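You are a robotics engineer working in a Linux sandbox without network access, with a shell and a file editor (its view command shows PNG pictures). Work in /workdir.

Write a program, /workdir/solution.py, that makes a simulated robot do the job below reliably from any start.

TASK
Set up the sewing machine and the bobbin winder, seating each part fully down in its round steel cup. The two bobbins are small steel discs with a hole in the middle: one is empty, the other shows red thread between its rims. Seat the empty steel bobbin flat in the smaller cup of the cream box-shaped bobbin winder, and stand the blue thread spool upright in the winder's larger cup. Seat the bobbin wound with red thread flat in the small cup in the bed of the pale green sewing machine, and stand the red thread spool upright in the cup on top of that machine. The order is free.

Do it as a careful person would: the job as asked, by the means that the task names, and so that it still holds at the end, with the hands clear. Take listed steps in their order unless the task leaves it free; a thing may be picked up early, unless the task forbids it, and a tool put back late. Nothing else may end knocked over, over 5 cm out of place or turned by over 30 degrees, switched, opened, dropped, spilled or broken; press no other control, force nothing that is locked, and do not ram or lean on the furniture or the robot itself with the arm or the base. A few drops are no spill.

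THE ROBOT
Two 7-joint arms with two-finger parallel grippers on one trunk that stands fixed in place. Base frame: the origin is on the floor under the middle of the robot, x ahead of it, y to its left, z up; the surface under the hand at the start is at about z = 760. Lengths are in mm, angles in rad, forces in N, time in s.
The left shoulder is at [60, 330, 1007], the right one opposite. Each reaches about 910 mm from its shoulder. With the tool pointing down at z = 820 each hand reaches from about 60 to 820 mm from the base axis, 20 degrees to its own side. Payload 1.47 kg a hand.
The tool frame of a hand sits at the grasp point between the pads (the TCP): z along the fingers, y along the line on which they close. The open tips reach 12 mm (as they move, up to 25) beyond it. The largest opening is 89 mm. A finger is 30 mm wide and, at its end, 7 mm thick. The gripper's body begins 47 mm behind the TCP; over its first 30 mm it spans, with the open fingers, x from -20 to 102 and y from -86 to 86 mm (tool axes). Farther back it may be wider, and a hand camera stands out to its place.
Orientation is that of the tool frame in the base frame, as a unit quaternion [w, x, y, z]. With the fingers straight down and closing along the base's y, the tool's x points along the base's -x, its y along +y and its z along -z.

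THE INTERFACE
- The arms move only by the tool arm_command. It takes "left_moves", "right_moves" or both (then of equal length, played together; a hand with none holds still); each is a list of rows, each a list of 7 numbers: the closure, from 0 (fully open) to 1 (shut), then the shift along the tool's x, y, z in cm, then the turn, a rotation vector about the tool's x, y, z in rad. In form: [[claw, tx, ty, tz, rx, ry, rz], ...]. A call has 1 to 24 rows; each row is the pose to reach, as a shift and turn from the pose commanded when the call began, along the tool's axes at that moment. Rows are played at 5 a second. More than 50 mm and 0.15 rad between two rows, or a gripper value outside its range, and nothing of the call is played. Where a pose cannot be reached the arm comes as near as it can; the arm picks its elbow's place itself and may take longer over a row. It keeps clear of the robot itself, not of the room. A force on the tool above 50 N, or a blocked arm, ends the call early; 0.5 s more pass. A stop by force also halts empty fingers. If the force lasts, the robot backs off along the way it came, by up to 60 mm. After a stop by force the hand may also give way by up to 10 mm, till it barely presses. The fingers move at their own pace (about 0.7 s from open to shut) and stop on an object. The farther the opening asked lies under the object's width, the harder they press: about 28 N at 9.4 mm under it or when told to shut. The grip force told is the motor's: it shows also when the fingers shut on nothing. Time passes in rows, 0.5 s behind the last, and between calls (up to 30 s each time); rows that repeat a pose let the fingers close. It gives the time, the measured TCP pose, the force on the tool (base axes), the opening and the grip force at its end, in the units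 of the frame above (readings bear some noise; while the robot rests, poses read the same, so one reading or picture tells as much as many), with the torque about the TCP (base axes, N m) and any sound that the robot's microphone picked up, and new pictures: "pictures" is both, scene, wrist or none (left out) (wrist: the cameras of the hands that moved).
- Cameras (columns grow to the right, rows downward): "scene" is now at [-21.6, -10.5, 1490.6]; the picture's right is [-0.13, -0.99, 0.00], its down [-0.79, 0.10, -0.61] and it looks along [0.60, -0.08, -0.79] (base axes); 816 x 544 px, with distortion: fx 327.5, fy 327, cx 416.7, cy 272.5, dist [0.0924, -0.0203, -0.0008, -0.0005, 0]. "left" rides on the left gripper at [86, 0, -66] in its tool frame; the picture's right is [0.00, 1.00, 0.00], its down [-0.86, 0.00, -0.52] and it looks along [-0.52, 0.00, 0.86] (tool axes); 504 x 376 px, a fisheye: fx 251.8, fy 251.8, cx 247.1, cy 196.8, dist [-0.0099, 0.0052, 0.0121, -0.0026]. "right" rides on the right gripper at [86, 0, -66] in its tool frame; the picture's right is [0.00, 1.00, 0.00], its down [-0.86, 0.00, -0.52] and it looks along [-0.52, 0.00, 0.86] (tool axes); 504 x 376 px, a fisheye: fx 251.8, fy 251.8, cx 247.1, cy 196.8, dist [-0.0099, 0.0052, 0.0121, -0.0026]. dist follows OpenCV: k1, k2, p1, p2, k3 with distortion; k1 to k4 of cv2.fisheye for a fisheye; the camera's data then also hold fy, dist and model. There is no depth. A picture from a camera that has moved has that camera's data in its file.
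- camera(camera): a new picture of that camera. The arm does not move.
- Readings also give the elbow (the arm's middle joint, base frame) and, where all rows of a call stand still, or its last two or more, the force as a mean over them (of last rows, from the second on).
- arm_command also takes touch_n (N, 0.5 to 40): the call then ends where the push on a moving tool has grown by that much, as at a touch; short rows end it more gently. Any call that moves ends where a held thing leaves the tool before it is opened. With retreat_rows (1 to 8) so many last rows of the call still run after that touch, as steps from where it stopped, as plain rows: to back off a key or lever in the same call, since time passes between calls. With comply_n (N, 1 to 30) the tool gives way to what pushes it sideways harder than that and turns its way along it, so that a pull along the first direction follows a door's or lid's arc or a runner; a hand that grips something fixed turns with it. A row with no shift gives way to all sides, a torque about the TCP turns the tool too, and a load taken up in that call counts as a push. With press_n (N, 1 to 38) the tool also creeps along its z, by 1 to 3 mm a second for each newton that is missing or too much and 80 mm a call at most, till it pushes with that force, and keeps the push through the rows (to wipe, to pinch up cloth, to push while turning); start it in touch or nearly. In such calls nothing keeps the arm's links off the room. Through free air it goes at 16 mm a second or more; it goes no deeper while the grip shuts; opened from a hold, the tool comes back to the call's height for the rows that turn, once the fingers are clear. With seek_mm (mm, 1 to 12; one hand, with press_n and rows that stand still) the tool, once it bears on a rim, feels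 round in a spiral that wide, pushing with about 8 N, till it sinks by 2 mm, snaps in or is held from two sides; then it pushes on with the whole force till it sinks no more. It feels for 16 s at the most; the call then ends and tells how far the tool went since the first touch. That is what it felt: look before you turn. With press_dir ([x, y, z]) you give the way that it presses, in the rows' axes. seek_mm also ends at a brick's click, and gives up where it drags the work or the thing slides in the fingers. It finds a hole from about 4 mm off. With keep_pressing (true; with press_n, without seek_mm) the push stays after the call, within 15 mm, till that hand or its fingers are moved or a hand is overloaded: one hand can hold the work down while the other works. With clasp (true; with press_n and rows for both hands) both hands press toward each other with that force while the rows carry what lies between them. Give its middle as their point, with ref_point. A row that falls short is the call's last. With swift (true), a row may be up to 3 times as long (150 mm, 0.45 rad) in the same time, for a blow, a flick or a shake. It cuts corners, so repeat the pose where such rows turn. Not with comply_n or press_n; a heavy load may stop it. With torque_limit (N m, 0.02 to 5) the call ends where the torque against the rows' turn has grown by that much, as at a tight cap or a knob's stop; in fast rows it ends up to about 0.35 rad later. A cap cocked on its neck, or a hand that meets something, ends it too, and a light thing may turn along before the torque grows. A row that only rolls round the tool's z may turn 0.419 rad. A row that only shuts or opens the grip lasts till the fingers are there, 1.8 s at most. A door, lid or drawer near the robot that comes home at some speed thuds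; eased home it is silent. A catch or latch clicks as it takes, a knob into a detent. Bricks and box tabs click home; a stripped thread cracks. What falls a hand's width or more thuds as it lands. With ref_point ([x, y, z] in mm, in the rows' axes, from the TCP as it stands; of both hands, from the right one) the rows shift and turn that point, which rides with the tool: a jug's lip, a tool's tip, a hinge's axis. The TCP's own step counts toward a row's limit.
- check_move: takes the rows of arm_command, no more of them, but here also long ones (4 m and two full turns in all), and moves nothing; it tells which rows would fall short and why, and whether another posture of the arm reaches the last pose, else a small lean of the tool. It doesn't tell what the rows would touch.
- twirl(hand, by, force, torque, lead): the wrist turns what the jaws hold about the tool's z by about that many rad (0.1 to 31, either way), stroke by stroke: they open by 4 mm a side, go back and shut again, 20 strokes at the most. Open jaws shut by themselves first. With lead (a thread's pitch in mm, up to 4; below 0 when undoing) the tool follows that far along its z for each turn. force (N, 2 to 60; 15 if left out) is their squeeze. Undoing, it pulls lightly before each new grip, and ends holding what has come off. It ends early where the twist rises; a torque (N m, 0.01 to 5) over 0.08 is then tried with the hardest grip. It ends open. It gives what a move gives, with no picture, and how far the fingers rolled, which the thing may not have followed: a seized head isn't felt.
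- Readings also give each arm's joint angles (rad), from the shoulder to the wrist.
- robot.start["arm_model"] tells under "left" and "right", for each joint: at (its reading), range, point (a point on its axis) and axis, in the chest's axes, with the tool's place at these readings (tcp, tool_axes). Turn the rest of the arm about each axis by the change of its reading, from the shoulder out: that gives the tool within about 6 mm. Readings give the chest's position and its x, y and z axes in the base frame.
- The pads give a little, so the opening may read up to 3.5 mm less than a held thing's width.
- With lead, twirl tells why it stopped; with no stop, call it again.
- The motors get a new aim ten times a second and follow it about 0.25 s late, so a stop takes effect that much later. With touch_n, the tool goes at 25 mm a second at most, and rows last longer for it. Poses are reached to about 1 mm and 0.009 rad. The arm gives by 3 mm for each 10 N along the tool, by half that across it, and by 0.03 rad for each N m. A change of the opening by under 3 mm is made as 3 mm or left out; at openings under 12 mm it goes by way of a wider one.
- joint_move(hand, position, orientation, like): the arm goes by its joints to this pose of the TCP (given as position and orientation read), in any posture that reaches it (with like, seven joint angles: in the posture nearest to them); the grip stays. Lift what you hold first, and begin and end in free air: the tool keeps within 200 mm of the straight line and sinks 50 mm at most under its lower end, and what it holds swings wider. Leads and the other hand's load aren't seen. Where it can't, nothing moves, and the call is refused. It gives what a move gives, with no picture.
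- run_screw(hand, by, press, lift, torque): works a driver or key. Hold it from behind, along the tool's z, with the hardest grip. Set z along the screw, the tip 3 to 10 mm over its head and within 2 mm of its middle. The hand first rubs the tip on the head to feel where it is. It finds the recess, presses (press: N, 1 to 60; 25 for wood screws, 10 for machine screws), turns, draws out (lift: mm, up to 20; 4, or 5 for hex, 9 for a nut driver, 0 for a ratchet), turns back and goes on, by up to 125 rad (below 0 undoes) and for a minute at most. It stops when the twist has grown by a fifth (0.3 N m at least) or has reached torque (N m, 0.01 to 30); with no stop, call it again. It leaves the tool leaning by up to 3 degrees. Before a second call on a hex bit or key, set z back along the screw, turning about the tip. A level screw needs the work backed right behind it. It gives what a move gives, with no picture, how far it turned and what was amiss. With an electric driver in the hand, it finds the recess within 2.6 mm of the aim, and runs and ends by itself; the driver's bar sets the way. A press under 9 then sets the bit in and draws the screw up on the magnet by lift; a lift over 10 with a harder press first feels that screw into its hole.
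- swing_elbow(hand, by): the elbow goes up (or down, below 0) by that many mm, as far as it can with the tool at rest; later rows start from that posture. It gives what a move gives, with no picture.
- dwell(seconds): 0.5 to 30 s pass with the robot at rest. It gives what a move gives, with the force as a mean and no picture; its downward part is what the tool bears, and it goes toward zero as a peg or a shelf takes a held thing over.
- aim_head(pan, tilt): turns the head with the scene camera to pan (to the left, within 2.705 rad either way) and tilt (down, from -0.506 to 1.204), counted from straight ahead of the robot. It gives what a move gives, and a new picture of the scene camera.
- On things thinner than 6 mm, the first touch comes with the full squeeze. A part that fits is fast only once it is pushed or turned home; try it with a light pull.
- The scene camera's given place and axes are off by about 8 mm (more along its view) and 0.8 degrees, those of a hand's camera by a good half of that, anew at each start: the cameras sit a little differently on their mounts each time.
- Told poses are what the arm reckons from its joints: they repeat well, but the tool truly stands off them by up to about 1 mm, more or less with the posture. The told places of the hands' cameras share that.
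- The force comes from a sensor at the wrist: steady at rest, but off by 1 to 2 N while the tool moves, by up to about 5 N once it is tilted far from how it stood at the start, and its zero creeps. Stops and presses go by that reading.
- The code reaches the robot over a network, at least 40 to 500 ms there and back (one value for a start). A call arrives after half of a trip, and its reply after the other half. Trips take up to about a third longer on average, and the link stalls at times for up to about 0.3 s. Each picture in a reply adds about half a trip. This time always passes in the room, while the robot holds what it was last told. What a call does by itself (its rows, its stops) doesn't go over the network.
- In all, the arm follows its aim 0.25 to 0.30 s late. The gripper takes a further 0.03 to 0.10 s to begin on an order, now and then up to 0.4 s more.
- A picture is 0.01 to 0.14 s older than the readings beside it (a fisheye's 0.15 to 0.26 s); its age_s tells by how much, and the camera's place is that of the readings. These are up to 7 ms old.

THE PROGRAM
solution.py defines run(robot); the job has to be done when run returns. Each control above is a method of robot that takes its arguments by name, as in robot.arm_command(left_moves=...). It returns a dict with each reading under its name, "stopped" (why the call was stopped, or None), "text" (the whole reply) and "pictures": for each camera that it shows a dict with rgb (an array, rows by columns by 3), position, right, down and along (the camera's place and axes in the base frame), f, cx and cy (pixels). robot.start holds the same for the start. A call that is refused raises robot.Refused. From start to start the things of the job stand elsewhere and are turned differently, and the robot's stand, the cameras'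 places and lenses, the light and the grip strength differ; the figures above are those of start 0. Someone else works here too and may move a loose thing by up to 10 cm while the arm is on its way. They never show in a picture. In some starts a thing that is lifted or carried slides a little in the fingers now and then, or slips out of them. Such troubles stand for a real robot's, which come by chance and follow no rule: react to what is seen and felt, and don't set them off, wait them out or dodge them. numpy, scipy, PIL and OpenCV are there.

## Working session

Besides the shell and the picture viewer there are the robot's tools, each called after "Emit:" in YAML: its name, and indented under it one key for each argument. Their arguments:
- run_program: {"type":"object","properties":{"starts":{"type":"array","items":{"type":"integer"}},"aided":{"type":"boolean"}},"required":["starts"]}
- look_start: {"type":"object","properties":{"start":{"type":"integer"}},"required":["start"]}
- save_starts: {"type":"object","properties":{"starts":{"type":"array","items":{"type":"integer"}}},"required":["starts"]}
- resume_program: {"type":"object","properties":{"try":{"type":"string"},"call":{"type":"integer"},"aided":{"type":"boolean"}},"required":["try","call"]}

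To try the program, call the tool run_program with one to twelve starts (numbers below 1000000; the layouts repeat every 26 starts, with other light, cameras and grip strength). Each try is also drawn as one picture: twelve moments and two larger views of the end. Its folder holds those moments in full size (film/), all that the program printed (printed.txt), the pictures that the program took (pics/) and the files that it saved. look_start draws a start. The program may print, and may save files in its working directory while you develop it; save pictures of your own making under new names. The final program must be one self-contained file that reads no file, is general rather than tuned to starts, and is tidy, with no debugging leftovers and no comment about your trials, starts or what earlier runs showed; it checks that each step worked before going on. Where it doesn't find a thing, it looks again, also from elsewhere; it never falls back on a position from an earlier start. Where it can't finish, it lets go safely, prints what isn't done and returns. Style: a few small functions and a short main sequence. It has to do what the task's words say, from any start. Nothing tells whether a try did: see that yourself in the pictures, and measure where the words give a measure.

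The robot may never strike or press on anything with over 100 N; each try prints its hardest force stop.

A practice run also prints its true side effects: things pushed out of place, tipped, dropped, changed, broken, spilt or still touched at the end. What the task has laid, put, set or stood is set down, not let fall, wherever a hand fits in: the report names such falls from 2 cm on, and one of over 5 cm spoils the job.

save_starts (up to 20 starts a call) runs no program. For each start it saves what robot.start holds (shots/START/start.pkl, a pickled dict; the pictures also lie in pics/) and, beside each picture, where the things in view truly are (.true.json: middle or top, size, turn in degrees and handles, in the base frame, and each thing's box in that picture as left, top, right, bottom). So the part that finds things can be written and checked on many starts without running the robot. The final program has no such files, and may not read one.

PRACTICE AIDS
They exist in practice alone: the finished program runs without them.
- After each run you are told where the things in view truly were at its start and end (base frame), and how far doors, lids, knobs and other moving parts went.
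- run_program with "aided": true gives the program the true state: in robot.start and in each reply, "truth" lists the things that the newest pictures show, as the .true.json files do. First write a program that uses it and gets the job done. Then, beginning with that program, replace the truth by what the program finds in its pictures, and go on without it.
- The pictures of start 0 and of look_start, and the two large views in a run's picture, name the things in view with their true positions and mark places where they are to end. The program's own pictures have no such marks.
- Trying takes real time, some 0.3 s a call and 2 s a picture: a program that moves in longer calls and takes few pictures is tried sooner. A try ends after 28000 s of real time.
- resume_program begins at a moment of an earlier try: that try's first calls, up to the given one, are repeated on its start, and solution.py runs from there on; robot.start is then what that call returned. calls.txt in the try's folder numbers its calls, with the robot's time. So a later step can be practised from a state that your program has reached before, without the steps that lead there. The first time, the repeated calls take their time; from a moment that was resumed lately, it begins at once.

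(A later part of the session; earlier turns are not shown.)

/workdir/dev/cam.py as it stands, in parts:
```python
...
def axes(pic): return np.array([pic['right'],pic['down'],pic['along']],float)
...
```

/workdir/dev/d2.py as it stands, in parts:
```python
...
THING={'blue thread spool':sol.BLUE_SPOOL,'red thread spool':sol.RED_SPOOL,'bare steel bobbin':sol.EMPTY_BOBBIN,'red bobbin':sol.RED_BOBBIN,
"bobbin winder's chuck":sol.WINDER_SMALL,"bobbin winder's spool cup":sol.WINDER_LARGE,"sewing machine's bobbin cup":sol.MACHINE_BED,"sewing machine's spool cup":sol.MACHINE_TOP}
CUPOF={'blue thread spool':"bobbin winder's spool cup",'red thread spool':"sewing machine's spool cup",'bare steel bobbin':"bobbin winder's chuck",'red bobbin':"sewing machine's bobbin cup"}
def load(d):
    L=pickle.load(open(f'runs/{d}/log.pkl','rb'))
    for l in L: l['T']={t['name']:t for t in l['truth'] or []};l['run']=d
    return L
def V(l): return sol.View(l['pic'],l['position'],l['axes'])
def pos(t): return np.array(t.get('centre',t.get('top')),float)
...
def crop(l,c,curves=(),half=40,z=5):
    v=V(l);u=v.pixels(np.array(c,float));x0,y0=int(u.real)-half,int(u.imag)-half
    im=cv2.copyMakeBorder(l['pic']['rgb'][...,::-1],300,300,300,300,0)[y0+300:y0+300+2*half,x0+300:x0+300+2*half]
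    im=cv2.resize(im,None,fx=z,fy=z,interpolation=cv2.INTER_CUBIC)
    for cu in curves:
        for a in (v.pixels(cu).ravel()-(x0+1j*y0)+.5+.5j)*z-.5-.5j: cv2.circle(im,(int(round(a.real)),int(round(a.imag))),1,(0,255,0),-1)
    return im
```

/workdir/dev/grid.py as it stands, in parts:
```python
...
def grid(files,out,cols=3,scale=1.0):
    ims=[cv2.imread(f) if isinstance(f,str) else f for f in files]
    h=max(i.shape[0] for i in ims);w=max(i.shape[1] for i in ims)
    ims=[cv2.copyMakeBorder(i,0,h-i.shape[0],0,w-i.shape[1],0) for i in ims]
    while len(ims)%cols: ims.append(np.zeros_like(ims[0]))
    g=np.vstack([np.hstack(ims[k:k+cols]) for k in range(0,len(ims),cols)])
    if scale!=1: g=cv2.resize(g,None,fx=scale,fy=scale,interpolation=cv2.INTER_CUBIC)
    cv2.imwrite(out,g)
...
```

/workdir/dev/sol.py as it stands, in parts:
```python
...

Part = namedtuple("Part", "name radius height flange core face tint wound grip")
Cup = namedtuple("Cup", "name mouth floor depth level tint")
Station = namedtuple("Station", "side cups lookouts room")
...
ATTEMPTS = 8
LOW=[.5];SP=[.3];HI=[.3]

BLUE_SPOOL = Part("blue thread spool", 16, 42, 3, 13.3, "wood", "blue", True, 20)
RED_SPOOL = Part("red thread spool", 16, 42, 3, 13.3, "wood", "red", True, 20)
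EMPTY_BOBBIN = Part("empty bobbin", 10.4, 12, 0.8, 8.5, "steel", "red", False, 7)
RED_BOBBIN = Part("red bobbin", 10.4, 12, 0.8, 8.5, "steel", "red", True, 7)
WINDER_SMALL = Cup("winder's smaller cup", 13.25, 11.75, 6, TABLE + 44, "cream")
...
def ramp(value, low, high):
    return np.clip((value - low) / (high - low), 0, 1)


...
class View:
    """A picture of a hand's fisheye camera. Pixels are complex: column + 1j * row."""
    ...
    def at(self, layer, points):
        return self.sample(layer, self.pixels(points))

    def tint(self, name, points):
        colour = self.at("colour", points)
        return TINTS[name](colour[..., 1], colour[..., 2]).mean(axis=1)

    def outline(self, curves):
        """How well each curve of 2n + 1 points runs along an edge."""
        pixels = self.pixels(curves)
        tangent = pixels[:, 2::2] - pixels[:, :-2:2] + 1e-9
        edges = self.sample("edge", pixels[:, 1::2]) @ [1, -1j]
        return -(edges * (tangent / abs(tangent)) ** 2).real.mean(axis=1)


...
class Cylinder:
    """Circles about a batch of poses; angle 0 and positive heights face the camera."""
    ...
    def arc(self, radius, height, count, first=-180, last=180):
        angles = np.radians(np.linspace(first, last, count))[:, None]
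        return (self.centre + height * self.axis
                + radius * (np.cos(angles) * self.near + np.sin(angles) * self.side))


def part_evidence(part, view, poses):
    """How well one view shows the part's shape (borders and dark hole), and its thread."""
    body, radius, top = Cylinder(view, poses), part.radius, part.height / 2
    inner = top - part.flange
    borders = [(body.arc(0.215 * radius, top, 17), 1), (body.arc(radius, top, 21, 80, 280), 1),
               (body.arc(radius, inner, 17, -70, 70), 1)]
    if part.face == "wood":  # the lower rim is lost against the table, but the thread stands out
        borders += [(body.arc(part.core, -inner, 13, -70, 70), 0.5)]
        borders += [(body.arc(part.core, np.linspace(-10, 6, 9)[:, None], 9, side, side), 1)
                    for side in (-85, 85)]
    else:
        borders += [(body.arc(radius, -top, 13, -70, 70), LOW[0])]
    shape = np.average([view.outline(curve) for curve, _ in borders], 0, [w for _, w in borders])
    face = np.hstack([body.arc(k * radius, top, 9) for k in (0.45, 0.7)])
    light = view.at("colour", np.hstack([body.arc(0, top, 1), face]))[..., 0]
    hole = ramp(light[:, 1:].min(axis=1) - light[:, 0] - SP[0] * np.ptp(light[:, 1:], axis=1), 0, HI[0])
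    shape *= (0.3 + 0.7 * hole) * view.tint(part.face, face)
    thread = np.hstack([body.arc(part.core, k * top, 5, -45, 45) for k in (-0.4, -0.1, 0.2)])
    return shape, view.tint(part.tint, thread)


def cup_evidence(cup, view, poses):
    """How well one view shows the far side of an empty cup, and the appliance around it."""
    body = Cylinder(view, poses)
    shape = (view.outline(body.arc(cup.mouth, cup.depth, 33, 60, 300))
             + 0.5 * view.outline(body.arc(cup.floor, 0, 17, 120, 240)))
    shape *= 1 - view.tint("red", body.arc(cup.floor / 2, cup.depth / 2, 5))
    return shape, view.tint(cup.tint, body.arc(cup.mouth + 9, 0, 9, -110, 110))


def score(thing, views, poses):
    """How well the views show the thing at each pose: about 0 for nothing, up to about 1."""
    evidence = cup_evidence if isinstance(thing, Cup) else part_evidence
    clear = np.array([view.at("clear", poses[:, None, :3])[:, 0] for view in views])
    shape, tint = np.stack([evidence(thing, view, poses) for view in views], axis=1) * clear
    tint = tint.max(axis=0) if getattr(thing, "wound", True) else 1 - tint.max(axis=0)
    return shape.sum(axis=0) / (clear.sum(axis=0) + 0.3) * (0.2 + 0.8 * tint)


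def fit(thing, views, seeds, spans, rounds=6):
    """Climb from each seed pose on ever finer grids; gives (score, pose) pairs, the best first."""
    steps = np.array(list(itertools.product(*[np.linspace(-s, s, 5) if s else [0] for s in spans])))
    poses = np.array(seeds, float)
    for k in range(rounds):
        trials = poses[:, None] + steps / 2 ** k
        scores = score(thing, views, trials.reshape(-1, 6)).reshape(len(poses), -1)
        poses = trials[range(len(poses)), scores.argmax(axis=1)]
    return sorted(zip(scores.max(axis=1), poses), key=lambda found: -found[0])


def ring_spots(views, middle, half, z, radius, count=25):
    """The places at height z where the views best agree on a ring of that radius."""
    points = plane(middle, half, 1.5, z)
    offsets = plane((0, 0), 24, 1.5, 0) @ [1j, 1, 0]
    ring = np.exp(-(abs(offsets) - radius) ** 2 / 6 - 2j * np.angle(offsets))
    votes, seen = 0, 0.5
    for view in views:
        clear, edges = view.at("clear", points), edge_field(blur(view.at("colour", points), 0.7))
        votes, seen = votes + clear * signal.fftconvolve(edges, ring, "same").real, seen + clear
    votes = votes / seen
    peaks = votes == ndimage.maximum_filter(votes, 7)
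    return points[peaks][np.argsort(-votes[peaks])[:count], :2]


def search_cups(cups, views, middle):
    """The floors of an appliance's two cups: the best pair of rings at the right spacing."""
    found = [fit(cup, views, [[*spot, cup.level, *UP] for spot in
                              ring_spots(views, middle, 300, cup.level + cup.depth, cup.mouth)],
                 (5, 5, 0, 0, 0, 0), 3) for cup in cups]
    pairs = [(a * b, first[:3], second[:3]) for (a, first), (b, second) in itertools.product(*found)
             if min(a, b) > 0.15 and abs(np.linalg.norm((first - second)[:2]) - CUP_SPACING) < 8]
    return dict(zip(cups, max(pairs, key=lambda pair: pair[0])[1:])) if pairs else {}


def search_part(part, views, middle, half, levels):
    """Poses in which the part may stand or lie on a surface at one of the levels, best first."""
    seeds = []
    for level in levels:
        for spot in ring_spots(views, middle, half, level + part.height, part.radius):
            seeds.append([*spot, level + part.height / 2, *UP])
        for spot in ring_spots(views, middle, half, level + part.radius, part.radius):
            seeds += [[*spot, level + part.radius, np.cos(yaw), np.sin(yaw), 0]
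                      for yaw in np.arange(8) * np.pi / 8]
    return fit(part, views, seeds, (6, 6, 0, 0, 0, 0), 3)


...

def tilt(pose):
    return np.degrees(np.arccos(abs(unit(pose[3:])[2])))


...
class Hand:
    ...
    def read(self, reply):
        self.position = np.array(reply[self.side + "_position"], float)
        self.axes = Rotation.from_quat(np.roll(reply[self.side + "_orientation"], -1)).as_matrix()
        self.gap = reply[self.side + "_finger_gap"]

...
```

```bash
cd /workdir; python - <<'E'
s=open('dev/sol.py').read()
a=s.index('def fit(');b=s.index('def ring_spots')
s=s[:a]+'''def fit(thing, views, seeds, spread, tries=60, rounds=14):
    """Climb from each seed by ever smaller random steps; gives (score, pose) pairs, best first."""
    poses, random = np.array(seeds, float), np.random.default_rng(0)
    for size in np.geomspace(1, 0.04, rounds):
        steps = random.normal(size=(tries, 6)) * spread * size * np.linspace(0, 1, tries)[:, None]
        steps[:, :3] += steps[:, 3:] * random.uniform(-1, 1, (tries, 1)) * getattr(thing, "height", 0) / 2 * PIV[0]
        trials = poses[:, None] + steps
        scores = score(thing, views, trials.reshape(-1, 6)).reshape(len(poses), -1)
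        poses = trials[range(len(poses)), scores.argmax(axis=1)]
    return sorted(zip(scores.max(axis=1), poses), key=lambda found: -found[0])


'''+s[b:]
s=s.replace("(5, 5, 0, 0, 0, 0), 3)","(5, 5, 0, 0, 0, 0))")
a=s.index('    return fit(part, views, seeds, (6');b=s.index('def tilt')
s=s[:a]+'''    rough = fit(part, views, seeds, (7, 7, 0, 0.2, 0.2, 0), 30, 6)
    return fit(part, views, [pose for _, pose in rough[:12]], (4, 4, 4, 0.3, 0.3, 0.3), 80, 25)


'''+s[b:]
s=s.replace('LOW=[.5]','PIV=[1];LOW=[.5]')
open('dev/sol.py','w').write(s)
E
cat > dev/t15.py <<'E'
from d2 import *;from sol import *
import time
PIV[0]=float(sys.argv[1])
S=pickle.load(open('dev/S.pkl','rb'));out={}
for n,st,d,views,mid,lev,t in S:
    if st not in sys.argv[2].split(','): continue
    p=THING[n];t0=time.time()
    R=search_part(p,views,mid,30,[lev]);q,pose=R[0]
    if st=='empty': out.setdefault((n,st),[]).append(f'{q:.2f}');continue
    e=pose[:3]-pos(t)
    out.setdefault((n,st),[]).append((sum(r[0]>q*.9 for r in R),q,*e,tilt(pose),min(t['tilt'],180-t['tilt'])))
for k,v in sorted(out.items()):
    if k[1]=='empty': print(k,*v)
    elif k[1] in('old table','done1'): v=np.array(v);print(k,'\n mean',v.mean(0),'\n sd  ',v.std(0),'\n min ',v.min(0),'\n max ',v.max(0))
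    else: print(k);print(np.array(v))
print(time.time()-t0)
E
export OMP_NUM_THREADS=1; python dev/t15.py 1 askew,lying,askew1 > /tmp/a.txt & python dev/t15.py 0 askew,lying,askew1 >/tmp/b.txt; wait; paste /tmp/a.txt /tmp/b.txt | expand -t 70
```

```text
('bare steel bobbin', 'askew')                                        ('bare steel bobbin', 'askew')
[[  4.     0.24   4.42   7.7    3.7   89.73  42.  ]                   [[ 3.    0.24  4.22  8.04  3.37 89.14 42.  ]
 [  2.     0.17  -2.72   0.09   1.56  89.92  90.  ]                    [ 2.    0.17 -2.55  0.06  1.34 89.92 90.  ]
 [  6.     0.09  45.63 -12.54  -8.77  68.43  26.  ]]                   [ 1.    0.1  -3.68 -3.15 -1.7  49.   26.  ]]
('bare steel bobbin', 'askew1')                                       ('bare steel bobbin', 'askew1')
[[ 1.    0.52  1.71 -0.46 -1.15 13.98 17.  ]]                         [[ 1.    0.53  2.37  0.5  -1.62 15.77 17.  ]]
('blue thread spool', 'askew')                                        ('blue thread spool', 'askew')
[[ 2.    0.19  1.75  1.27 -2.4  63.29 64.  ]                          [[ 2.    0.16 -8.7  -3.53 -5.96 89.61 64.  ]
 [ 1.    0.22 -9.01 -1.04 -5.36 87.36 62.  ]                           [ 5.    0.14 -2.74 -0.53 -2.48 61.14 62.  ]
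 [ 2.    0.24 -9.96 -0.55 -2.88 86.03 64.  ]                           [ 5.    0.14 -3.57  0.35 -0.39 63.12 64.  ]
 [ 4.    0.21 -2.15 -5.99 -5.08 72.38 39.  ]                           [ 3.    0.21 -2.2  -6.01 -5.09 72.34 39.  ]
 [ 1.    0.18  0.62 -7.4  -7.65 87.78 65.  ]                           [ 2.    0.15 -5.25 -2.55 -9.45 88.7  65.  ]
 [ 6.    0.14 -5.44 -9.28 -6.37 87.69 62.  ]]                          [ 5.    0.13 -4.31 -8.18 -6.94 89.31 62.  ]]
('blue thread spool', 'lying')                                        ('blue thread spool', 'lying')
[[  5.     0.26   4.74   1.57  -6.01  89.7   90.  ]                   [[  6.     0.26   5.09   1.71  -6.47  89.78  90.  ]
 [  7.     0.3    6.55   1.27  -7.63  89.09  90.  ]                    [  7.     0.3    6.13   1.12  -7.18  89.23  90.  ]
 [  5.     0.29   3.41   1.15  -4.51  88.22  90.  ]                    [  7.     0.29   5.1    1.92  -6.65  89.71  90.  ]
 [  3.     0.22  -1.05  -1.04   0.53  88.28  90.  ]                    [  4.     0.22  -0.68  -0.81   0.09  88.7   90.  ]
 [  8.     0.13  10.62   1.23 -13.79  84.01  90.  ]                    [  6.     0.13   9.11   1.34 -10.96  83.19  90.  ]
 [  6.     0.48   1.35   0.77  -2.58  88.59  90.  ]]                   [  7.     0.48   2.12   1.16  -4.15  87.58  90.  ]]
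('red bobbin', 'askew1')                                              ('red bobbin', 'askew1')
[[ 2.    0.45  1.74  0.61 -2.61 13.08 17.  ]                          [[ 2.    0.45  0.09  0.7  -1.25 13.28 17.  ]
 [ 3.    0.45  2.32 -1.52 -0.64 16.05 17.  ]]                          [ 3.    0.46 -0.61 -1.32  1.09 14.79 17.  ]]
0.5300540924072266                                                    0.5483460426330566
```

```bash
cd /workdir; cat > dev/t16.py <<'E'
from d2 import *;from sol import *;from grid import grid
S=pickle.load(open('dev/S.pkl','rb'));ims=[]
def curves(part,view,pose):
    body, radius, top = Cylinder(view, pose[None]), part.radius, part.height / 2;inner=top-part.flange
    return [body.arc(0.215 * radius, top, 9),body.arc(radius, top, 21, 80, 280),body.arc(radius, inner, 17, -70, 70),body.arc(part.core, -inner, 13, -70, 70)]+[body.arc(part.core, np.linspace(-10, 6, 9)[:, None], 9, side, side) for side in (-85, 85)]
for n,st,d,views,mid,lev,t in S:
    if st not in sys.argv[1].split(',') or 'spool' not in n: continue
    p=THING[n];q,pose=search_part(p,views,mid,30,[lev])[0]
    for v in views:
        C=curves(p,v,pose);print(d,round(q,2),np.array([v.outline(c)[0] for c in C]),np.array(part_evidence(p,v,pose[None])).ravel())
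        ims.append(crop(dict(pic=v.picture,position=v.position,axes=v.axes),pose[:3],C,50,3))
grid(ims,'dev/a.png',6)
E
python dev/t16.py lying,askew
```

```text
start0 0.19 [-0.12  0.43  0.35  0.46  0.58  0.52] [0.35 1.  ]
start0 0.19 [0.22 0.18 0.21 0.35 0.54 0.47] [0.1 1. ]
start0 0.22 [0.37 0.04 0.23 0.05 0.28 0.52] [0.25 1.  ]
start0 0.22 [ 0.36  0.1   0.27 -0.04  0.52  0.37] [0.26 1.  ]
start0 0.26 [0.29 0.47 0.34 0.6  0.64 0.58] [0.49 1.  ]
start0 0.26 [0.31 0.17 0.43 0.18 0.52 0.57] [0.11 1.  ]
start0 0.24 [ 0.42  0.05  0.26 -0.    0.55  0.6 ] [0.33 1.  ]
start0 0.24 [ 0.36  0.14  0.16 -0.05  0.46  0.12] [0.21 1.  ]
start0 0.3 [0.46 0.54 0.5  0.66 0.63 0.62] [0.56 1.  ]
start0 0.3 [0.41 0.3  0.27 0.22 0.61 0.61] [0.13 1.  ]
start0 0.29 [0.52 0.45 0.54 0.59 0.66 0.61] [0.56 1.  ]
start0 0.29 [0.11 0.14 0.43 0.25 0.58 0.57] [0.11 1.  ]
start1 0.22 [0.22 0.19 0.23 0.58 0.61 0.61] [0.39 1.  ]
start1 0.22 [0.13 0.17 0.37 0.55 0.65 0.45] [0.11 1.  ]
start1 0.21 [0.55 0.06 0.19 0.35 0.67 0.48] [0.38 1.  ]
start1 0.21 [0.64 0.09 0.23 0.16 0.42 0.31] [0.1 1. ]
start1 0.18 [ 0.39  0.13  0.07 -0.02  0.22  0.15] [0.17 0.93]
start1 0.18 [0.42 0.   0.11 0.08 0.54 0.34] [0.25 1.  ]
start1 0.14 [0.16 0.28 0.41 0.02 0.37 0.46] [0.24 1.  ]
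start1 0.14 [0.18 0.15 0.21 0.06 0.48 0.27] [0.07 1.  ]
start1 0.13 [0.51 0.49 0.54 0.54 0.59 0.56] [0.16 1.  ]
start1 0.13 [0.56 0.47 0.49 0.62 0.25 0.55] [0.14 1.  ]
start4 0.48 [0.58 0.3  0.5  0.51 0.69 0.71] [0.55 1.  ]
start4 0.48 [0.71 0.21 0.54 0.59 0.66 0.69] [0.56 1.  ]
```

View /workdir/dev/a.png

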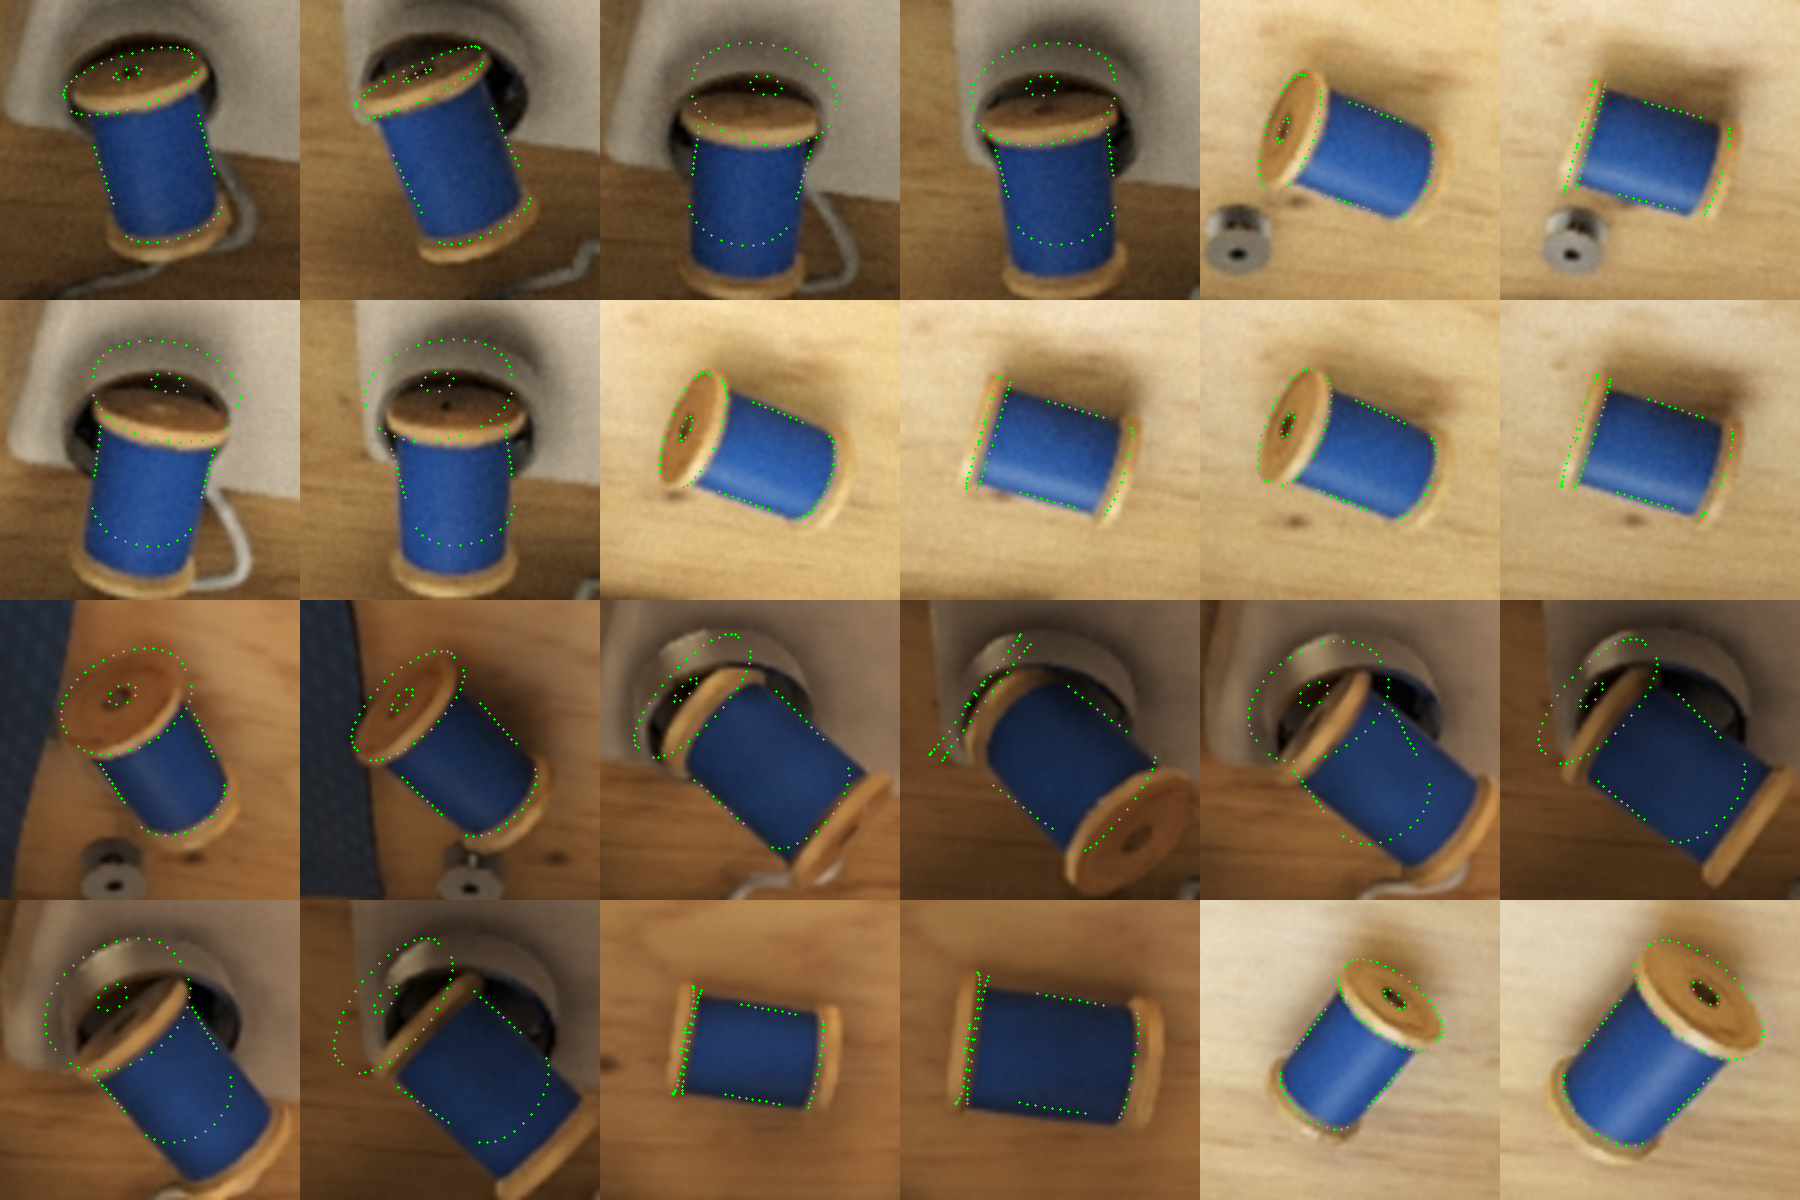

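```bash
cd /workdir; python - <<'E'
s=open('dev/sol.py').read()
a=s.index('def part_evidence');b=s.index('def cup_evidence')
s=s[:a]+'''def spool_evidence(spool, view, poses):
    """How well one view shows the borders of a spool's thread and its face, and the thread."""
    body, radius, top = Cylinder(view, poses), spool.radius, spool.height / 2
    core, end = D[0], D[1]
    sides = [body.arc(core, np.linspace(-13, 6, 11)[:, None], 11, side, side) for side in (-85, 85)]
    ends = [body.arc(radius, end, 15, -55, 55), body.arc(core, -end, 15, -65, 65)]
    face = [body.arc(D[2], top, 17), body.arc(radius, top, 21, 80, 280)]
    shape = (sum(map(view.outline, sides + ends))
             + sum(map(view.outline, face)) * ramp(body.facing, 0.1, 0.4)) / 5.5
    thread = view.tint(spool.tint, np.hstack([body.arc(core, h, 3, -50, 50) for h in (-8, 0, 8)]))
    wood = view.tint("wood", np.hstack([body.arc(radius, top - 1, 5, -50, 50), body.arc(9, top, 5)]))
    return shape * wood * (0.4 + 0.6 * thread), thread


def bobbin_evidence(bobbin, view, poses):
    """How well one view shows a bobbin's rims and its dark hole in plain steel, and thread."""
    body, radius, top = Cylinder(view, poses), bobbin.radius, bobbin.height / 2
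    rims = [body.arc(2.25, top, 17), body.arc(radius, top, 21, 80, 280),
            body.arc(radius, top - 0.8, 17, -70, 70)]
    shape = (sum(map(view.outline, rims)) + 0.5 * view.outline(body.arc(radius, -top, 13, -70, 70))) / 3.5
    face = np.hstack([body.arc(4.7, top, 9), body.arc(7.3, top, 9)])
    light = view.at("colour", np.hstack([body.arc(0, top, 1), face]))[..., 0]
    hole = ramp(light[:, 1:].min(axis=1) - light[:, 0] - 0.3 * np.ptp(light[:, 1:], axis=1), 0, 0.3)
    thread = np.hstack([body.arc(8.5, h, 5, -45, 45) for h in (-2.4, -0.6, 1.2)])
    return shape * (0.3 + 0.7 * hole) * view.tint("steel", face), view.tint(bobbin.tint, thread)


'''+s[b:]
s=s.replace('"name radius height flange core face tint wound grip"','"name shape radius height grip tint wound"')
s=s.replace('"name mouth floor depth level tint"','"name mouth floor depth level tint shape", defaults=["cup"]')
s=s.replace('16, 42, 3, 13.3, "wood", "blue", True, 20','"spool", 16, 42, 20, "blue", True').replace('16, 42, 3, 13.3, "wood", "red", True, 20','"spool", 16, 42, 20, "red", True')
s=s.replace('10.4, 12, 0.8, 8.5, "steel", "red", False, 7','"bobbin", 10.4, 12, 7, "red", False').replace('10.4, 12, 0.8, 8.5, "steel", "red", True, 7','"bobbin", 10.4, 12, 7, "red", True')
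s=s.replace('evidence = cup_evidence if isinstance(thing, Cup) else part_evidence','evidence = {"spool": spool_evidence, "bobbin": bobbin_evidence, "cup": cup_evidence}[thing.shape]')
s=s.replace('PIV=[1];LOW=[.5];SP=[.3];HI=[.3]','PIV=[1];D=[13.5,17.5,3.4]')
open('dev/sol.py','w').write(s)
E
cat > dev/t17.py <<'E'
from d2 import *;from sol import *
S=[s for s in pickle.load(open('dev/S.pkl','rb')) if 'spool' in s[0] and s[1] in('table','lying','seated')]
P=[search_part(THING[n],views,mid,30,[lev])[0][1] for n,st,d,views,mid,lev,t in S]
for k,vals in enumerate([(13,13.3,13.6,13.9,14.2),(16.5,17,17.5,18,18.5),(2.8,3.1,3.4,3.7)]):
    r=[]
    for v in vals:
        D[k]=v;r.append(np.mean([fit(THING[s[0]],s[3],[p],(1,1,1,.05,.05,.05),60,14)[0][0] for s,p in zip(S,P)]))
    print(vals,np.array(r)*100);D[k]=vals[np.argmax(r)]
print(D)
E
export OMP_NUM_THREADS=1; python dev/t17.py & python dev/t15.py 1 askew,lying,empty; wait
```

```text
(13, 13.3, 13.6, 13.9, 14.2) [49.87 49.58 48.59 46.74 44.67]
(16.5, 17, 17.5, 18, 18.5) [49.26 49.79 49.87 49.77 49.37]
(2.8, 3.1, 3.4, 3.7) [48.6  49.47 49.87 49.92]
[13, 17.5, 3.7]
('bare steel bobbin', 'askew')
[[  4.     0.24   4.26   8.07   3.15  89.77  42.  ]
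 [  2.     0.17  -3.2    0.1    1.99  89.9   90.  ]
 [  7.     0.09  45.92 -12.56  -8.96  68.48  26.  ]]
('bare steel bobbin', 'empty') 0.17 0.13 0.12 0.07 0.08 0.08 0.13 0.10 0.12 0.10 0.13 0.14 0.09 0.13 0.10 0.11 0.09
('blue thread spool', 'askew')
[[ 6.    0.46  0.93  0.76 -3.32 69.98 64.  ]
 [ 6.    0.48 -2.64 -0.47 -1.51 70.49 62.  ]
 [ 5.    0.49 -2.21  0.28 -0.55 70.6  64.  ]
 [ 1.    0.39  1.7   0.88 -2.28 37.06 39.  ]
 [ 4.    0.39 -1.19 -2.41 -1.13 71.16 65.  ]
 [ 5.    0.42 -1.57 -2.42 -2.48 69.61 62.  ]]
('blue thread spool', 'empty') 0.02 0.02 0.02 0.02 0.02 0.02
('blue thread spool', 'lying')
[[ 5.    0.42  2.85  0.9  -4.07 89.49 90.  ]
 [ 6.    0.45  4.26  0.48 -4.89 89.1  90.  ]
 [ 5.    0.44  2.81  0.79 -3.65 89.06 90.  ]
 [ 3.    0.47  0.39 -0.92 -0.77 87.83 90.  ]
 [ 8.    0.42  6.03 -1.24 -7.17 86.38 90.  ]
 [ 5.    0.54  2.29  1.01 -3.81 89.46 90.  ]]
('red bobbin', 'empty') 0.01 0.01 0.02
('red thread spool', 'empty') 0.20 0.18
0.9653096199035645
```

```bash
cd /workdir; sed -i 's/D=\[13.5,17.5,3.4\]/D=[13,17.5,3.5,16,21]/; s/body, radius, top = Cylinder(view, poses), spool.radius, spool.height \/ 2/body, radius, top = Cylinder(view, poses), D[3], D[4]/' dev/sol.py; cat > dev/t17.py <<'E'
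from d2 import *;from sol import *
S=[s for s in pickle.load(open('dev/S.pkl','rb')) if 'spool' in s[0] and s[1] in sys.argv[1].split(',')]
P=[search_part(THING[n],views,mid,30,[lev])[0][1] for n,st,d,views,mid,lev,t in S]
for p,s in zip(P,S): p[:3]=pos(s[-1]);p[2]+=.4*(s[1]=='lying')
for k,vals in enumerate([(12.4,12.7,13,13.3,13.6),(16,16.5,17,17.5,18,18.5),(3.1,3.4,3.7,4),(15.1,15.4,15.7,16,16.3),(20,20.5,21,21.5)]):
    r=[]
    for v in vals:
        D[k]=v;r.append(np.mean([fit(THING[s[0]],s[3],[p],(1,1,0,.05,.05,0),60,14)[0][0] for s,p in zip(S,P)]))
    print(vals,np.array(r)*100);D[k]=vals[np.argmax(r)]
print(D)
E
export OMP_NUM_THREADS=1; python dev/t17.py lying >/tmp/a.txt & python dev/t17.py "table,seated" ; wait; cat /tmp/a.txt
```

```text
(12.4, 12.7, 13, 13.3, 13.6) [49.92 50.79 50.94 50.35 49.12]
(16, 16.5, 17, 17.5, 18, 18.5) [49.17 50.12 50.67 50.94 50.85 50.57]
(3.1, 3.4, 3.7, 4) [50.28 50.85 50.96 50.63]
(15.1, 15.4, 15.7, 16, 16.3) [51.48 51.74 51.52 50.96 50.09]
(20, 20.5, 21, 21.5) [48.73 50.74 51.74 51.79]
[13, 17.5, 3.7, 15.4, 21.5]
(12.4, 12.7, 13, 13.3, 13.6) [43.51 44.2  44.2  43.52 42.28]
(16, 16.5, 17, 17.5, 18, 18.5) [42.71 44.11 44.61 44.2  42.8  41.09]
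(3.1, 3.4, 3.7, 4) [44.47 44.58 44.62 44.51]
(15.1, 15.4, 15.7, 16, 16.3) [46.61 46.26 45.61 44.62 43.63]
(20, 20.5, 21, 21.5) [46.86 47.06 46.61 45.54]
[12.7, 17, 3.7, 15.1, 20.5]
```

```bash
cd /workdir; python - <<'E'
s=open('dev/sol.py').read()
s=s.replace('Cylinder(view, poses), D[3], D[4]','Cylinder(view, poses), spool.radius, spool.height / 2').replace('core, end = D[0], D[1]','core, end = 12.9, 17.3').replace('body.arc(D[2], top, 17)','body.arc(3.6, top, 17)').replace('"spool", 16,','"spool", 15.5,')
s=s.replace('D=[13,17.5,3.5,16,21]','D=[10.4,2.25,0.8,0,10.4]')
s=s.replace('''    rims = [body.arc(2.25, top, 17), body.arc(radius, top, 21, 80, 280),
            body.arc(radius, top - 0.8, 17, -70, 70)]
    shape = (sum(map(view.outline, rims)) + 0.5 * view.outline(body.arc(radius, -top, 13, -70, 70))) / 3.5''','''    rims = [body.arc(D[1], top, 17), body.arc(D[0], top, 21, 80, 280),
            body.arc(D[0], top - D[2], 17, -70, 70)]
    shape = (sum(map(view.outline, rims)) + D[3] * view.outline(body.arc(radius, -top, 13, -70, 70))) / (3+D[3])''')
open('dev/sol.py','w').write(s)
E
cat > dev/t17.py <<'E'
from d2 import *;from sol import *
S=[s for s in pickle.load(open('dev/S.pkl','rb')) if 'bobbin' in s[0] and s[1] in sys.argv[1].split(',')]
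P=[np.r_[pos(s[-1]),0,0,1] for s in S]
for k,vals in enumerate([(9.8,10,10.2,10.4,10.6),(1.9,2.1,2.3,2.5),(-.8,-.4,0,.4,.8,1.2)]):
    r=[]
    for v in vals:
        D[k]=v;r.append(np.mean([fit(THING[s[0]],s[3],[p],(2,2,0,0,0,0),60,14)[0][0] for s,p in zip(S,P)]))
    print(vals,np.array(r)*100);D[k]=vals[np.argmax(r)]
print(D)
E
export OMP_NUM_THREADS=1; python dev/t17.py seated,done1 >/tmp/a.txt & python dev/t17.py "table,old table" ; wait; cat /tmp/a.txt
```

```text
(9.8, 10, 10.2, 10.4, 10.6) [42.75 43.1  42.99 42.52 41.68]
(1.9, 2.1, 2.3, 2.5) [42.69 43.06 43.08 42.85]
(-0.8, -0.4, 0, 0.4, 0.8, 1.2) [40.31 41.55 42.41 42.91 43.08 42.97]
[10, 2.3, 0.8, 0, 10.4]
(9.8, 10, 10.2, 10.4, 10.6) [41.6  41.99 42.15 42.02 41.51]
(1.9, 2.1, 2.3, 2.5) [41.84 42.1  42.14 41.96]
(-0.8, -0.4, 0, 0.4, 0.8, 1.2) [36.2  37.96 39.36 40.8  42.14 42.76]
[10.2, 2.3, 1.2, 0, 10.4]
```

```bash
cd /workdir; sed -i 's/D=\[10.4,2.25,0.8,0,10.4\]/D=[10.2,2.25,1.0,0]/' dev/sol.py; cat > dev/t15.py <<'E'
from d2 import *;from sol import *
import time
exec(sys.argv[1])
S=pickle.load(open('dev/S.pkl','rb'));out={}
for n,st,d,views,mid,lev,t in S:
    if st not in sys.argv[2].split(',') or sys.argv[3] not in n: continue
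    p=THING[n];t0=time.time()
    R=search_part(p,views,mid,30,[lev]);q,pose=R[0]
    if st=='empty': out.setdefault((n,st),[]).append(f'{q:.2f}');continue
    e=pose[:3]-pos(t);qz,pz=fit(p,views,[np.r_[pose[:2],pos(t)[2],0,0,1]],(2,2,0,0,0,0))[0]
    out.setdefault((n,st),[]).append((sum(r[0]>q*.9 for r in R),q,*e,tilt(pose),min(t['tilt'],180-t['tilt']),qz/q,*(pz[:2]-pos(t)[:2])))
for k,v in sorted(out.items()):
    if k[1]=='empty': print(k,*v)
    elif len(v)>3 and k[1] not in('askew','lying'): v=np.array(v);print(k,'\n mean',v.mean(0),'\n sd  ',v.std(0),'\n min ',v.min(0),'\n max ',v.max(0))
    else: print(k);print(np.array(v))
E
export OMP_NUM_THREADS=1; python dev/t15.py 1 "askew,askew1,done1,empty,seated,table,old table" bobbin > /tmp/a.txt & python dev/t15.py 1 "askew,lying,empty,seated,table,old table" spool; wait; cat /tmp/a.txt
```

```text
('blue thread spool', 'askew')
[[ 7.    0.46 -3.39 -0.51 -0.19 70.57 64.    0.15  4.05  2.06]
 [ 5.    0.49 -3.16 -0.47 -0.8  70.04 62.    0.15  2.08  0.37]
 [ 7.    0.5  -3.03  0.11  0.35 70.9  64.    0.13  3.33  0.37]
 [ 1.    0.43 -0.52  0.54 -0.16 37.47 39.    0.1   0.77 -2.4 ]
 [ 4.    0.4  -2.15 -2.7  -0.24 71.84 65.    0.1  -3.1  -0.26]
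 [ 5.    0.42 -2.48 -2.78 -1.25 69.57 62.    0.11  1.22 -0.46]]
('blue thread spool', 'empty') 0.02 0.02 0.02 0.02 0.02 0.02
('blue thread spool', 'lying')
[[ 5.    0.44  0.9   0.35 -1.81 89.05 90.    0.11  4.14 -4.13]
 [ 7.    0.46  3.42  0.16 -3.97 88.59 90.    0.13  5.97 -5.04]
 [ 7.    0.45  1.95  0.44 -2.61 88.06 90.    0.12  5.78 -5.14]
 [ 3.    0.49  0.27 -0.86 -0.22 88.43 90.    0.03  2.11 -0.25]
 [ 8.    0.41  2.87 -1.13 -3.01 86.58 90.    0.21  7.11 -4.62]
 [ 5.    0.55  0.42  0.45 -1.   89.99 90.    0.04  4.98 -2.42]]
('blue thread spool', 'old table') 
 mean [ 2.64  0.48  0.39  0.02 -0.1   0.83  0.    0.99  0.26  0.02] 
 sd   [1.07 0.05 1.03 0.45 1.   0.3  0.   0.01 0.68 0.36] 
 min  [ 1.    0.35 -1.42 -0.76 -2.05  0.23  0.    0.97 -1.16 -0.66] 
 max  [5.   0.53 1.67 0.76 1.55 1.47 0.   1.   1.54 0.84]
('blue thread spool', 'seated') 
 mean [1.67 0.51 0.09 0.07 0.29 0.7  0.   0.98 0.35 0.2 ] 
 sd   [0.47 0.02 0.51 0.59 0.52 0.39 0.   0.02 0.21 0.45] 
 min  [ 1.    0.49 -0.7  -0.71 -0.65  0.15  0.    0.95  0.02 -0.37] 
 max  [2.   0.54 1.06 0.94 0.94 1.21 0.   1.   0.6  0.84]
('blue thread spool', 'table') 
 mean [ 2.    0.52 -0.03 -0.15  0.32  1.03  0.    0.99 -0.02 -0.13] 
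 sd   [0.71 0.   0.22 0.24 0.31 0.22 0.   0.01 0.26 0.2 ] 
 min  [ 1.    0.52 -0.28 -0.38 -0.    0.81  0.    0.98 -0.44 -0.33] 
 max  [3.   0.53 0.24 0.23 0.81 1.36 0.   0.99 0.27 0.2 ]
('red thread spool', 'empty') 0.19 0.18
('red thread spool', 'old table') 
 mean [ 2.    0.52  0.5  -0.08 -0.43  0.71  0.    1.    0.15 -0.09] 
 sd   [0.74 0.04 1.04 0.33 1.35 0.7  0.   0.01 0.41 0.34] 
 min  [ 1.    0.47 -0.32 -1.03 -4.56  0.11  0.    0.98 -0.47 -1.06] 
 max  [3.   0.58 3.57 0.32 0.22 2.5  0.   1.   1.16 0.3 ]
('red thread spool', 'seated') 
 mean [ 1.    0.53 -1.06  0.71  0.7   1.21  0.    0.97 -0.1   0.49] 
 sd   [0.   0.02 0.62 0.74 0.8  0.59 0.   0.02 0.17 0.62] 
 min  [ 1.    0.51 -1.71 -0.28 -0.42  0.73  0.    0.95 -0.4  -0.39] 
 max  [ 1.    0.56 -0.17  1.68  1.93  2.45  0.    1.    0.15  1.12]
('red thread spool', 'table')
[[ 1.    0.54  0.09 -0.13  0.94  1.    0.    0.98  0.59 -0.12]
 [ 2.    0.54  0.53  0.06 -0.34  0.39  0.    1.    0.17  0.15]]
('bare steel bobbin', 'askew')
[[  3.     0.28   4.1    8.1    3.57  88.81  42.     0.1    3.83   7.75]
 [  1.     0.19  -3.68  -0.19   2.45  88.73  90.     0.11  -2.07  -3.18]
 [  6.     0.09  35.51 -15.73  -1.83  66.7   26.     0.14  37.66 -11.02]]
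('bare steel bobbin', 'askew1')
[[ 6.    0.54  3.21  0.25 -1.8  18.21 17.    0.7  -2.22 -0.46]]
('bare steel bobbin', 'done1') 
 mean [ 1.2   0.41 -0.28  0.15 -0.03  4.71  0.    0.94 -0.56  0.1 ] 
 sd   [0.4  0.04 1.29 1.1  0.69 3.16 0.   0.04 0.92 0.65] 
 min  [ 1.    0.34 -2.71 -1.07 -1.25  0.84  0.    0.85 -1.95 -0.77] 
 max  [ 2.    0.47  1.56  2.53  1.71 11.55  0.    0.99  1.3   1.68]
('bare steel bobbin', 'empty') 0.12 0.14 0.15 0.09 0.12 0.13 0.11 0.11 0.12 0.13 0.13 0.14 0.13 0.15 0.14 0.10 0.10
('bare steel bobbin', 'old table') 
 mean [ 1.09  0.46  1.05  0.17 -1.07  2.54  0.    0.94 -0.1   0.04] 
 sd   [0.29 0.03 1.14 0.46 1.16 1.54 0.   0.06 0.64 0.37] 
 min  [ 1.    0.39 -0.79 -0.57 -4.09  0.69  0.    0.78 -1.2  -0.46] 
 max  [2.   0.5  4.04 0.88 0.07 6.56 0.   1.   0.96 0.95]
('bare steel bobbin', 'seated') 
 mean [ 1.83  0.48  0.03  0.2  -1.05  2.84  0.    0.96 -1.24 -0.21] 
 sd   [0.37 0.01 0.49 0.43 0.57 1.37 0.   0.02 0.61 0.32] 
 min  [ 1.    0.46 -1.01 -0.51 -1.56  1.35  0.    0.93 -1.64 -0.75] 
 max  [2.   0.51 0.44 0.71 0.04 5.66 0.   0.99 0.11 0.26]
('bare steel bobbin', 'table')
[[ 1.    0.45 -0.81  0.8   0.01  5.19  0.    0.92 -0.63  0.3 ]
 [ 1.    0.49 -0.01  0.09 -0.03  1.03  0.    1.   -0.02 -0.02]
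 [ 2.    0.48 -0.55 -0.68 -0.59  1.2   0.    0.99 -0.95 -0.74]]
('red bobbin', 'askew1')
[[ 2.    0.46  2.48  0.54 -3.16 12.82 17.    0.51  0.25  0.62]
 [ 2.    0.46  0.91 -1.54  0.29 16.19 17.    0.54 -1.34 -1.41]]
('red bobbin', 'done1') 
 mean [ 2.    0.43  0.29  0.09 -0.45  2.39  0.    0.98 -0.72  0.18] 
 sd   [0.67 0.05 1.24 0.38 0.79 0.83 0.   0.01 0.47 0.36] 
 min  [ 1.    0.36 -0.88 -0.71 -2.43  0.97  0.    0.98 -1.27 -0.6 ] 
 max  [ 3.    0.51  2.92  0.71  0.23  4.02  0.    1.   -0.02  0.6 ]
('red bobbin', 'empty') 0.03 0.02 0.02
('red bobbin', 'old table') 
 mean [ 1.64  0.44  0.96  0.06 -1.04  3.13  0.    0.94 -0.22  0.  ] 
 sd   [0.64 0.05 1.06 0.46 0.73 1.99 0.   0.05 0.47 0.26] 
 min  [ 1.    0.36 -0.31 -0.52 -2.67  1.13  0.    0.83 -0.99 -0.35] 
 max  [3.   0.52 3.77 1.17 0.08 7.75 0.   0.99 0.83 0.51]
('red bobbin', 'seated') 
 mean [ 1.5   0.47  0.02  0.16 -0.18  2.51  0.    0.98 -0.28  0.32] 
 sd   [0.5  0.02 0.96 0.65 0.47 0.61 0.   0.01 0.47 0.8 ] 
 min  [ 1.    0.44 -1.25 -0.5  -0.8   1.83  0.    0.97 -0.83 -0.55] 
 max  [2.   0.49 1.   0.92 0.51 3.47 0.   1.   0.42 1.18]
('red bobbin', 'table')
[[ 2.    0.46 -0.87 -0.27 -0.02  4.77  0.    0.9  -0.85 -0.15]
 [ 2.    0.47 -0.28 -0.87 -0.16  3.82  0.    0.94 -0.42 -0.24]
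 [ 2.    0.45 -1.21  0.25  0.42  4.39  0.    0.9  -0.23 -0.33]]
```

```bash
cd /workdir; cat > dev/t18.py <<'E'
from d2 import *;from sol import *
import time,data,cam
def W(l): return View(l['pic'],np.array(l['pic']['position']),cam.axes(l['pic']))
side=sys.argv[1];s=1 if side=='left' else -1;out={}
def test(d,ls,views):
    T={}
    for l in ls: T.update(l['T'])
    for n in CUPOF:
        if ('red' in n)!=(s<0) or n not in T: continue
        t0=time.time();R=search_part(THING[n],views,(420,s*250),380,(760,803 if s>0 else 813));c=pos(T[n])
        good=[r for r in R if np.linalg.norm(r[1][:3]-c)<15];bad=[r for r in R if np.linalg.norm(r[1][:3]-c)>=25]
        out.setdefault(n,[]).append(f"{d} {T[n]['tilt']} "+(f"{good[0][0]:.2f} {np.linalg.norm(good[0][1][:3]-c):.1f} {tilt(good[0][1]):.0f}" if good else 'MISS')+(f" | {bad[0][0]:.2f} {bad[0][1][:3].round()}" if bad else '')+f' {time.time()-t0:.0f}s')
for f,L,T in data.load():
    ls=[l for l in L if l['tag']=='cal' and l['side']==side][1:];test(f[9:-4],ls,[W(l) for l in ls])
for d in ('010_start0','010_start1'):
    L=[l for l in load(d) if l['tag']==['survey','find_part'] and l['side']==side]
    for k in range(0,min(len(L),25),5): test(d,L[k:k+5],[V(l) for l in L[k:k+5]])
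for n,o in out.items(): print(n,*o,sep='\n  ')
E
export OMP_NUM_THREADS=1; python dev/t18.py left > /tmp/a.txt & python dev/t18.py right; wait; cat /tmp/a.txt
```

```text
red thread spool
  start0 0 0.50 0.3 1 6s
  start1 0 0.44 0.4 0 | 0.06 [293. 111. 786.] 7s
  start14 0 0.42 0.4 0 | 0.04 [237.  85. 776.] 7s
  start19 0 0.44 2.8 2 | 0.26 [ 279. -452.  834.] 7s
  start2 0 0.52 0.4 1 7s
  start3 0 0.36 0.2 0 | 0.03 [259. 121. 770.] 7s
  start4 0 0.54 0.5 0 | 0.04 [277. 127. 775.] 7s
  start5 0 0.46 0.5 2 | 0.04 [ 367. -257.  829.] 7s
  start6 0 0.37 0.8 3 | 0.12 [277. -88. 749.] 6s
  start7 0 0.50 1.2 0 | 0.02 [591.  51. 829.] 7s
  start8 0 0.53 0.3 1 | 0.05 [473. -92. 827.] 6s
  010_start0 0 MISS | 0.03 [287.  70. 828.] 6s
  010_start1 0 MISS | 0.06 [249. 110. 777.] 6s
  010_start1 0 MISS | 0.06 [235. 102. 773.] 6s
red bobbin
  start0 0 0.42 3.8 28 | 0.18 [ 332. -393.  826.] 7s
  start1 0 0.50 1.0 2 | 0.06 [303.  81. 814.] 7s
  start14 0 0.46 1.2 5 | 0.08 [255. 111. 776.] 7s
  start19 0 0.46 1.3 2 | 0.12 [256. 104. 775.] 7s
  start2 0 0.28 1.7 3 | 0.09 [257. 114. 782.] 7s
  start3 0 0.46 0.5 1 | 0.05 [ 357. -216.  766.] 7s
  start4 0 0.42 1.0 5 | 0.05 [ 339. -587.  819.] 7s
  start5 0 0.33 0.8 8 | 0.06 [ 368. -327.  769.] 6s
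  start6 0 0.10 0.8 6 | 0.09 [ 290. -103.  773.] 7s
  start7 0 0.41 0.8 9 | 0.05 [300. 128. 770.] 7s
  start8 0 0.22 0.6 5 | 0.15 [534. -75. 773.] 6s
  010_start0 0 0.44 1.2 3 | 0.04 [300. -41. 823.] 6s
  010_start1 0 0.47 0.5 3 | 0.06 [ 298. -595.  820.] 6s
  010_start1 0 0.45 0.6 0 | 0.06 [299. 135. 773.] 6s
blue thread spool
  start0 0 0.49 1.0 1 | 0.18 [630. 364. 824.] 6s
  start1 0 0.42 1.0 2 | 0.12 [670. 381. 822.] 7s
  start14 0 0.48 1.1 1 | 0.14 [311.  68. 761.] 7s
  start19 0 0.31 0.5 0 | 0.14 [749. 297. 767.] 6s
  start2 0 0.47 1.0 1 | 0.17 [751. 346. 769.] 7s
  start3 0 0.17 1.1 1 | 0.17 [721. 295. 818.] 7s
  start4 0 0.55 0.4 1 | 0.15 [736. 379. 781.] 7s
  start5 0 0.46 1.0 0 | 0.12 [405.  26. 774.] 7s
  start6 0 0.40 1.0 2 | 0.15 [325. -10. 770.] 6s
  start7 0 0.50 0.5 1 | 0.19 [493.  79. 760.] 7s
  start8 0 0.15 14.0 65 | 0.13 [408.  74. 771.] 6s
  010_start0 90 0.41 1.8 83 | 0.18 [719. 343. 817.] 6s
  010_start0 90 0.44 2.3 86 | 0.15 [369.  -2. 774.] 6s
  010_start0 90 0.42 0.9 82 | 0.15 [370.  -1. 773.] 6s
  010_start0 0 0.39 0.9 1 | 0.15 [367.   6. 777.] 6s
  010_start1 90 0.41 2.9 77 | 0.17 [717. 343. 818.] 6s
  010_start1 0 0.38 1.4 2 | 0.10 [362.  70. 766.] 6s
  010_start1 0 MISS | 0.11 [631. 363. 822.] 6s
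  010_start1 62 MISS | 0.17 [718. 342. 816.] 6s
bare steel bobbin
  start0 0 0.34 0.8 4 | 0.30 [ 435. -104.  770.] 7s
  start1 0 0.51 0.9 2 | 0.32 [437. -85. 771.] 7s
  start14 0 0.47 0.6 4 | 0.19 [254. 620. 775.] 7s
  start19 0 0.43 0.5 4 | 0.20 [259. 537. 814.] 7s
  start2 0 0.48 1.5 8 | 0.39 [ 376. -127.  769.] 6s
  start3 0 0.47 1.7 3 | 0.34 [ 431. -130.  771.] 6s
  start4 0 0.38 1.1 6 | 0.23 [161. 318. 813.] 7s
  start5 0 0.42 0.7 3 | 0.19 [337. 553. 769.] 7s
  start6 0 0.44 1.0 5 | 0.37 [ 380. -117.  769.] 6s
  start7 0 0.49 0.6 1 | 0.19 [299. 503. 768.] 7s
  start8 0 0.26 7.3 78 | 0.27 [523. -46. 818.] 6s
  010_start0 0 0.35 1.5 2 | 0.23 [ 433. -104.  769.] 6s
  010_start0 0 0.34 1.3 3 | 0.29 [ 434. -105.  769.] 6s
  010_start0 0 0.35 2.2 6 | 0.19 [297. 526. 811.] 5s
  010_start0 0 0.32 2.8 7 | 0.31 [657. 122. 766.] 6s
  010_start1 0 0.51 0.9 2 | 0.30 [435. -84. 773.] 6s
  010_start1 0 0.42 1.1 2 | 0.25 [414. -43. 811.] 6s
  010_start1 0 0.54 0.5 2 | 0.32 [434. -82. 774.] 6s
  010_start1 0 0.53 1.5 5 | 0.15 [132. 318. 766.] 6s
```

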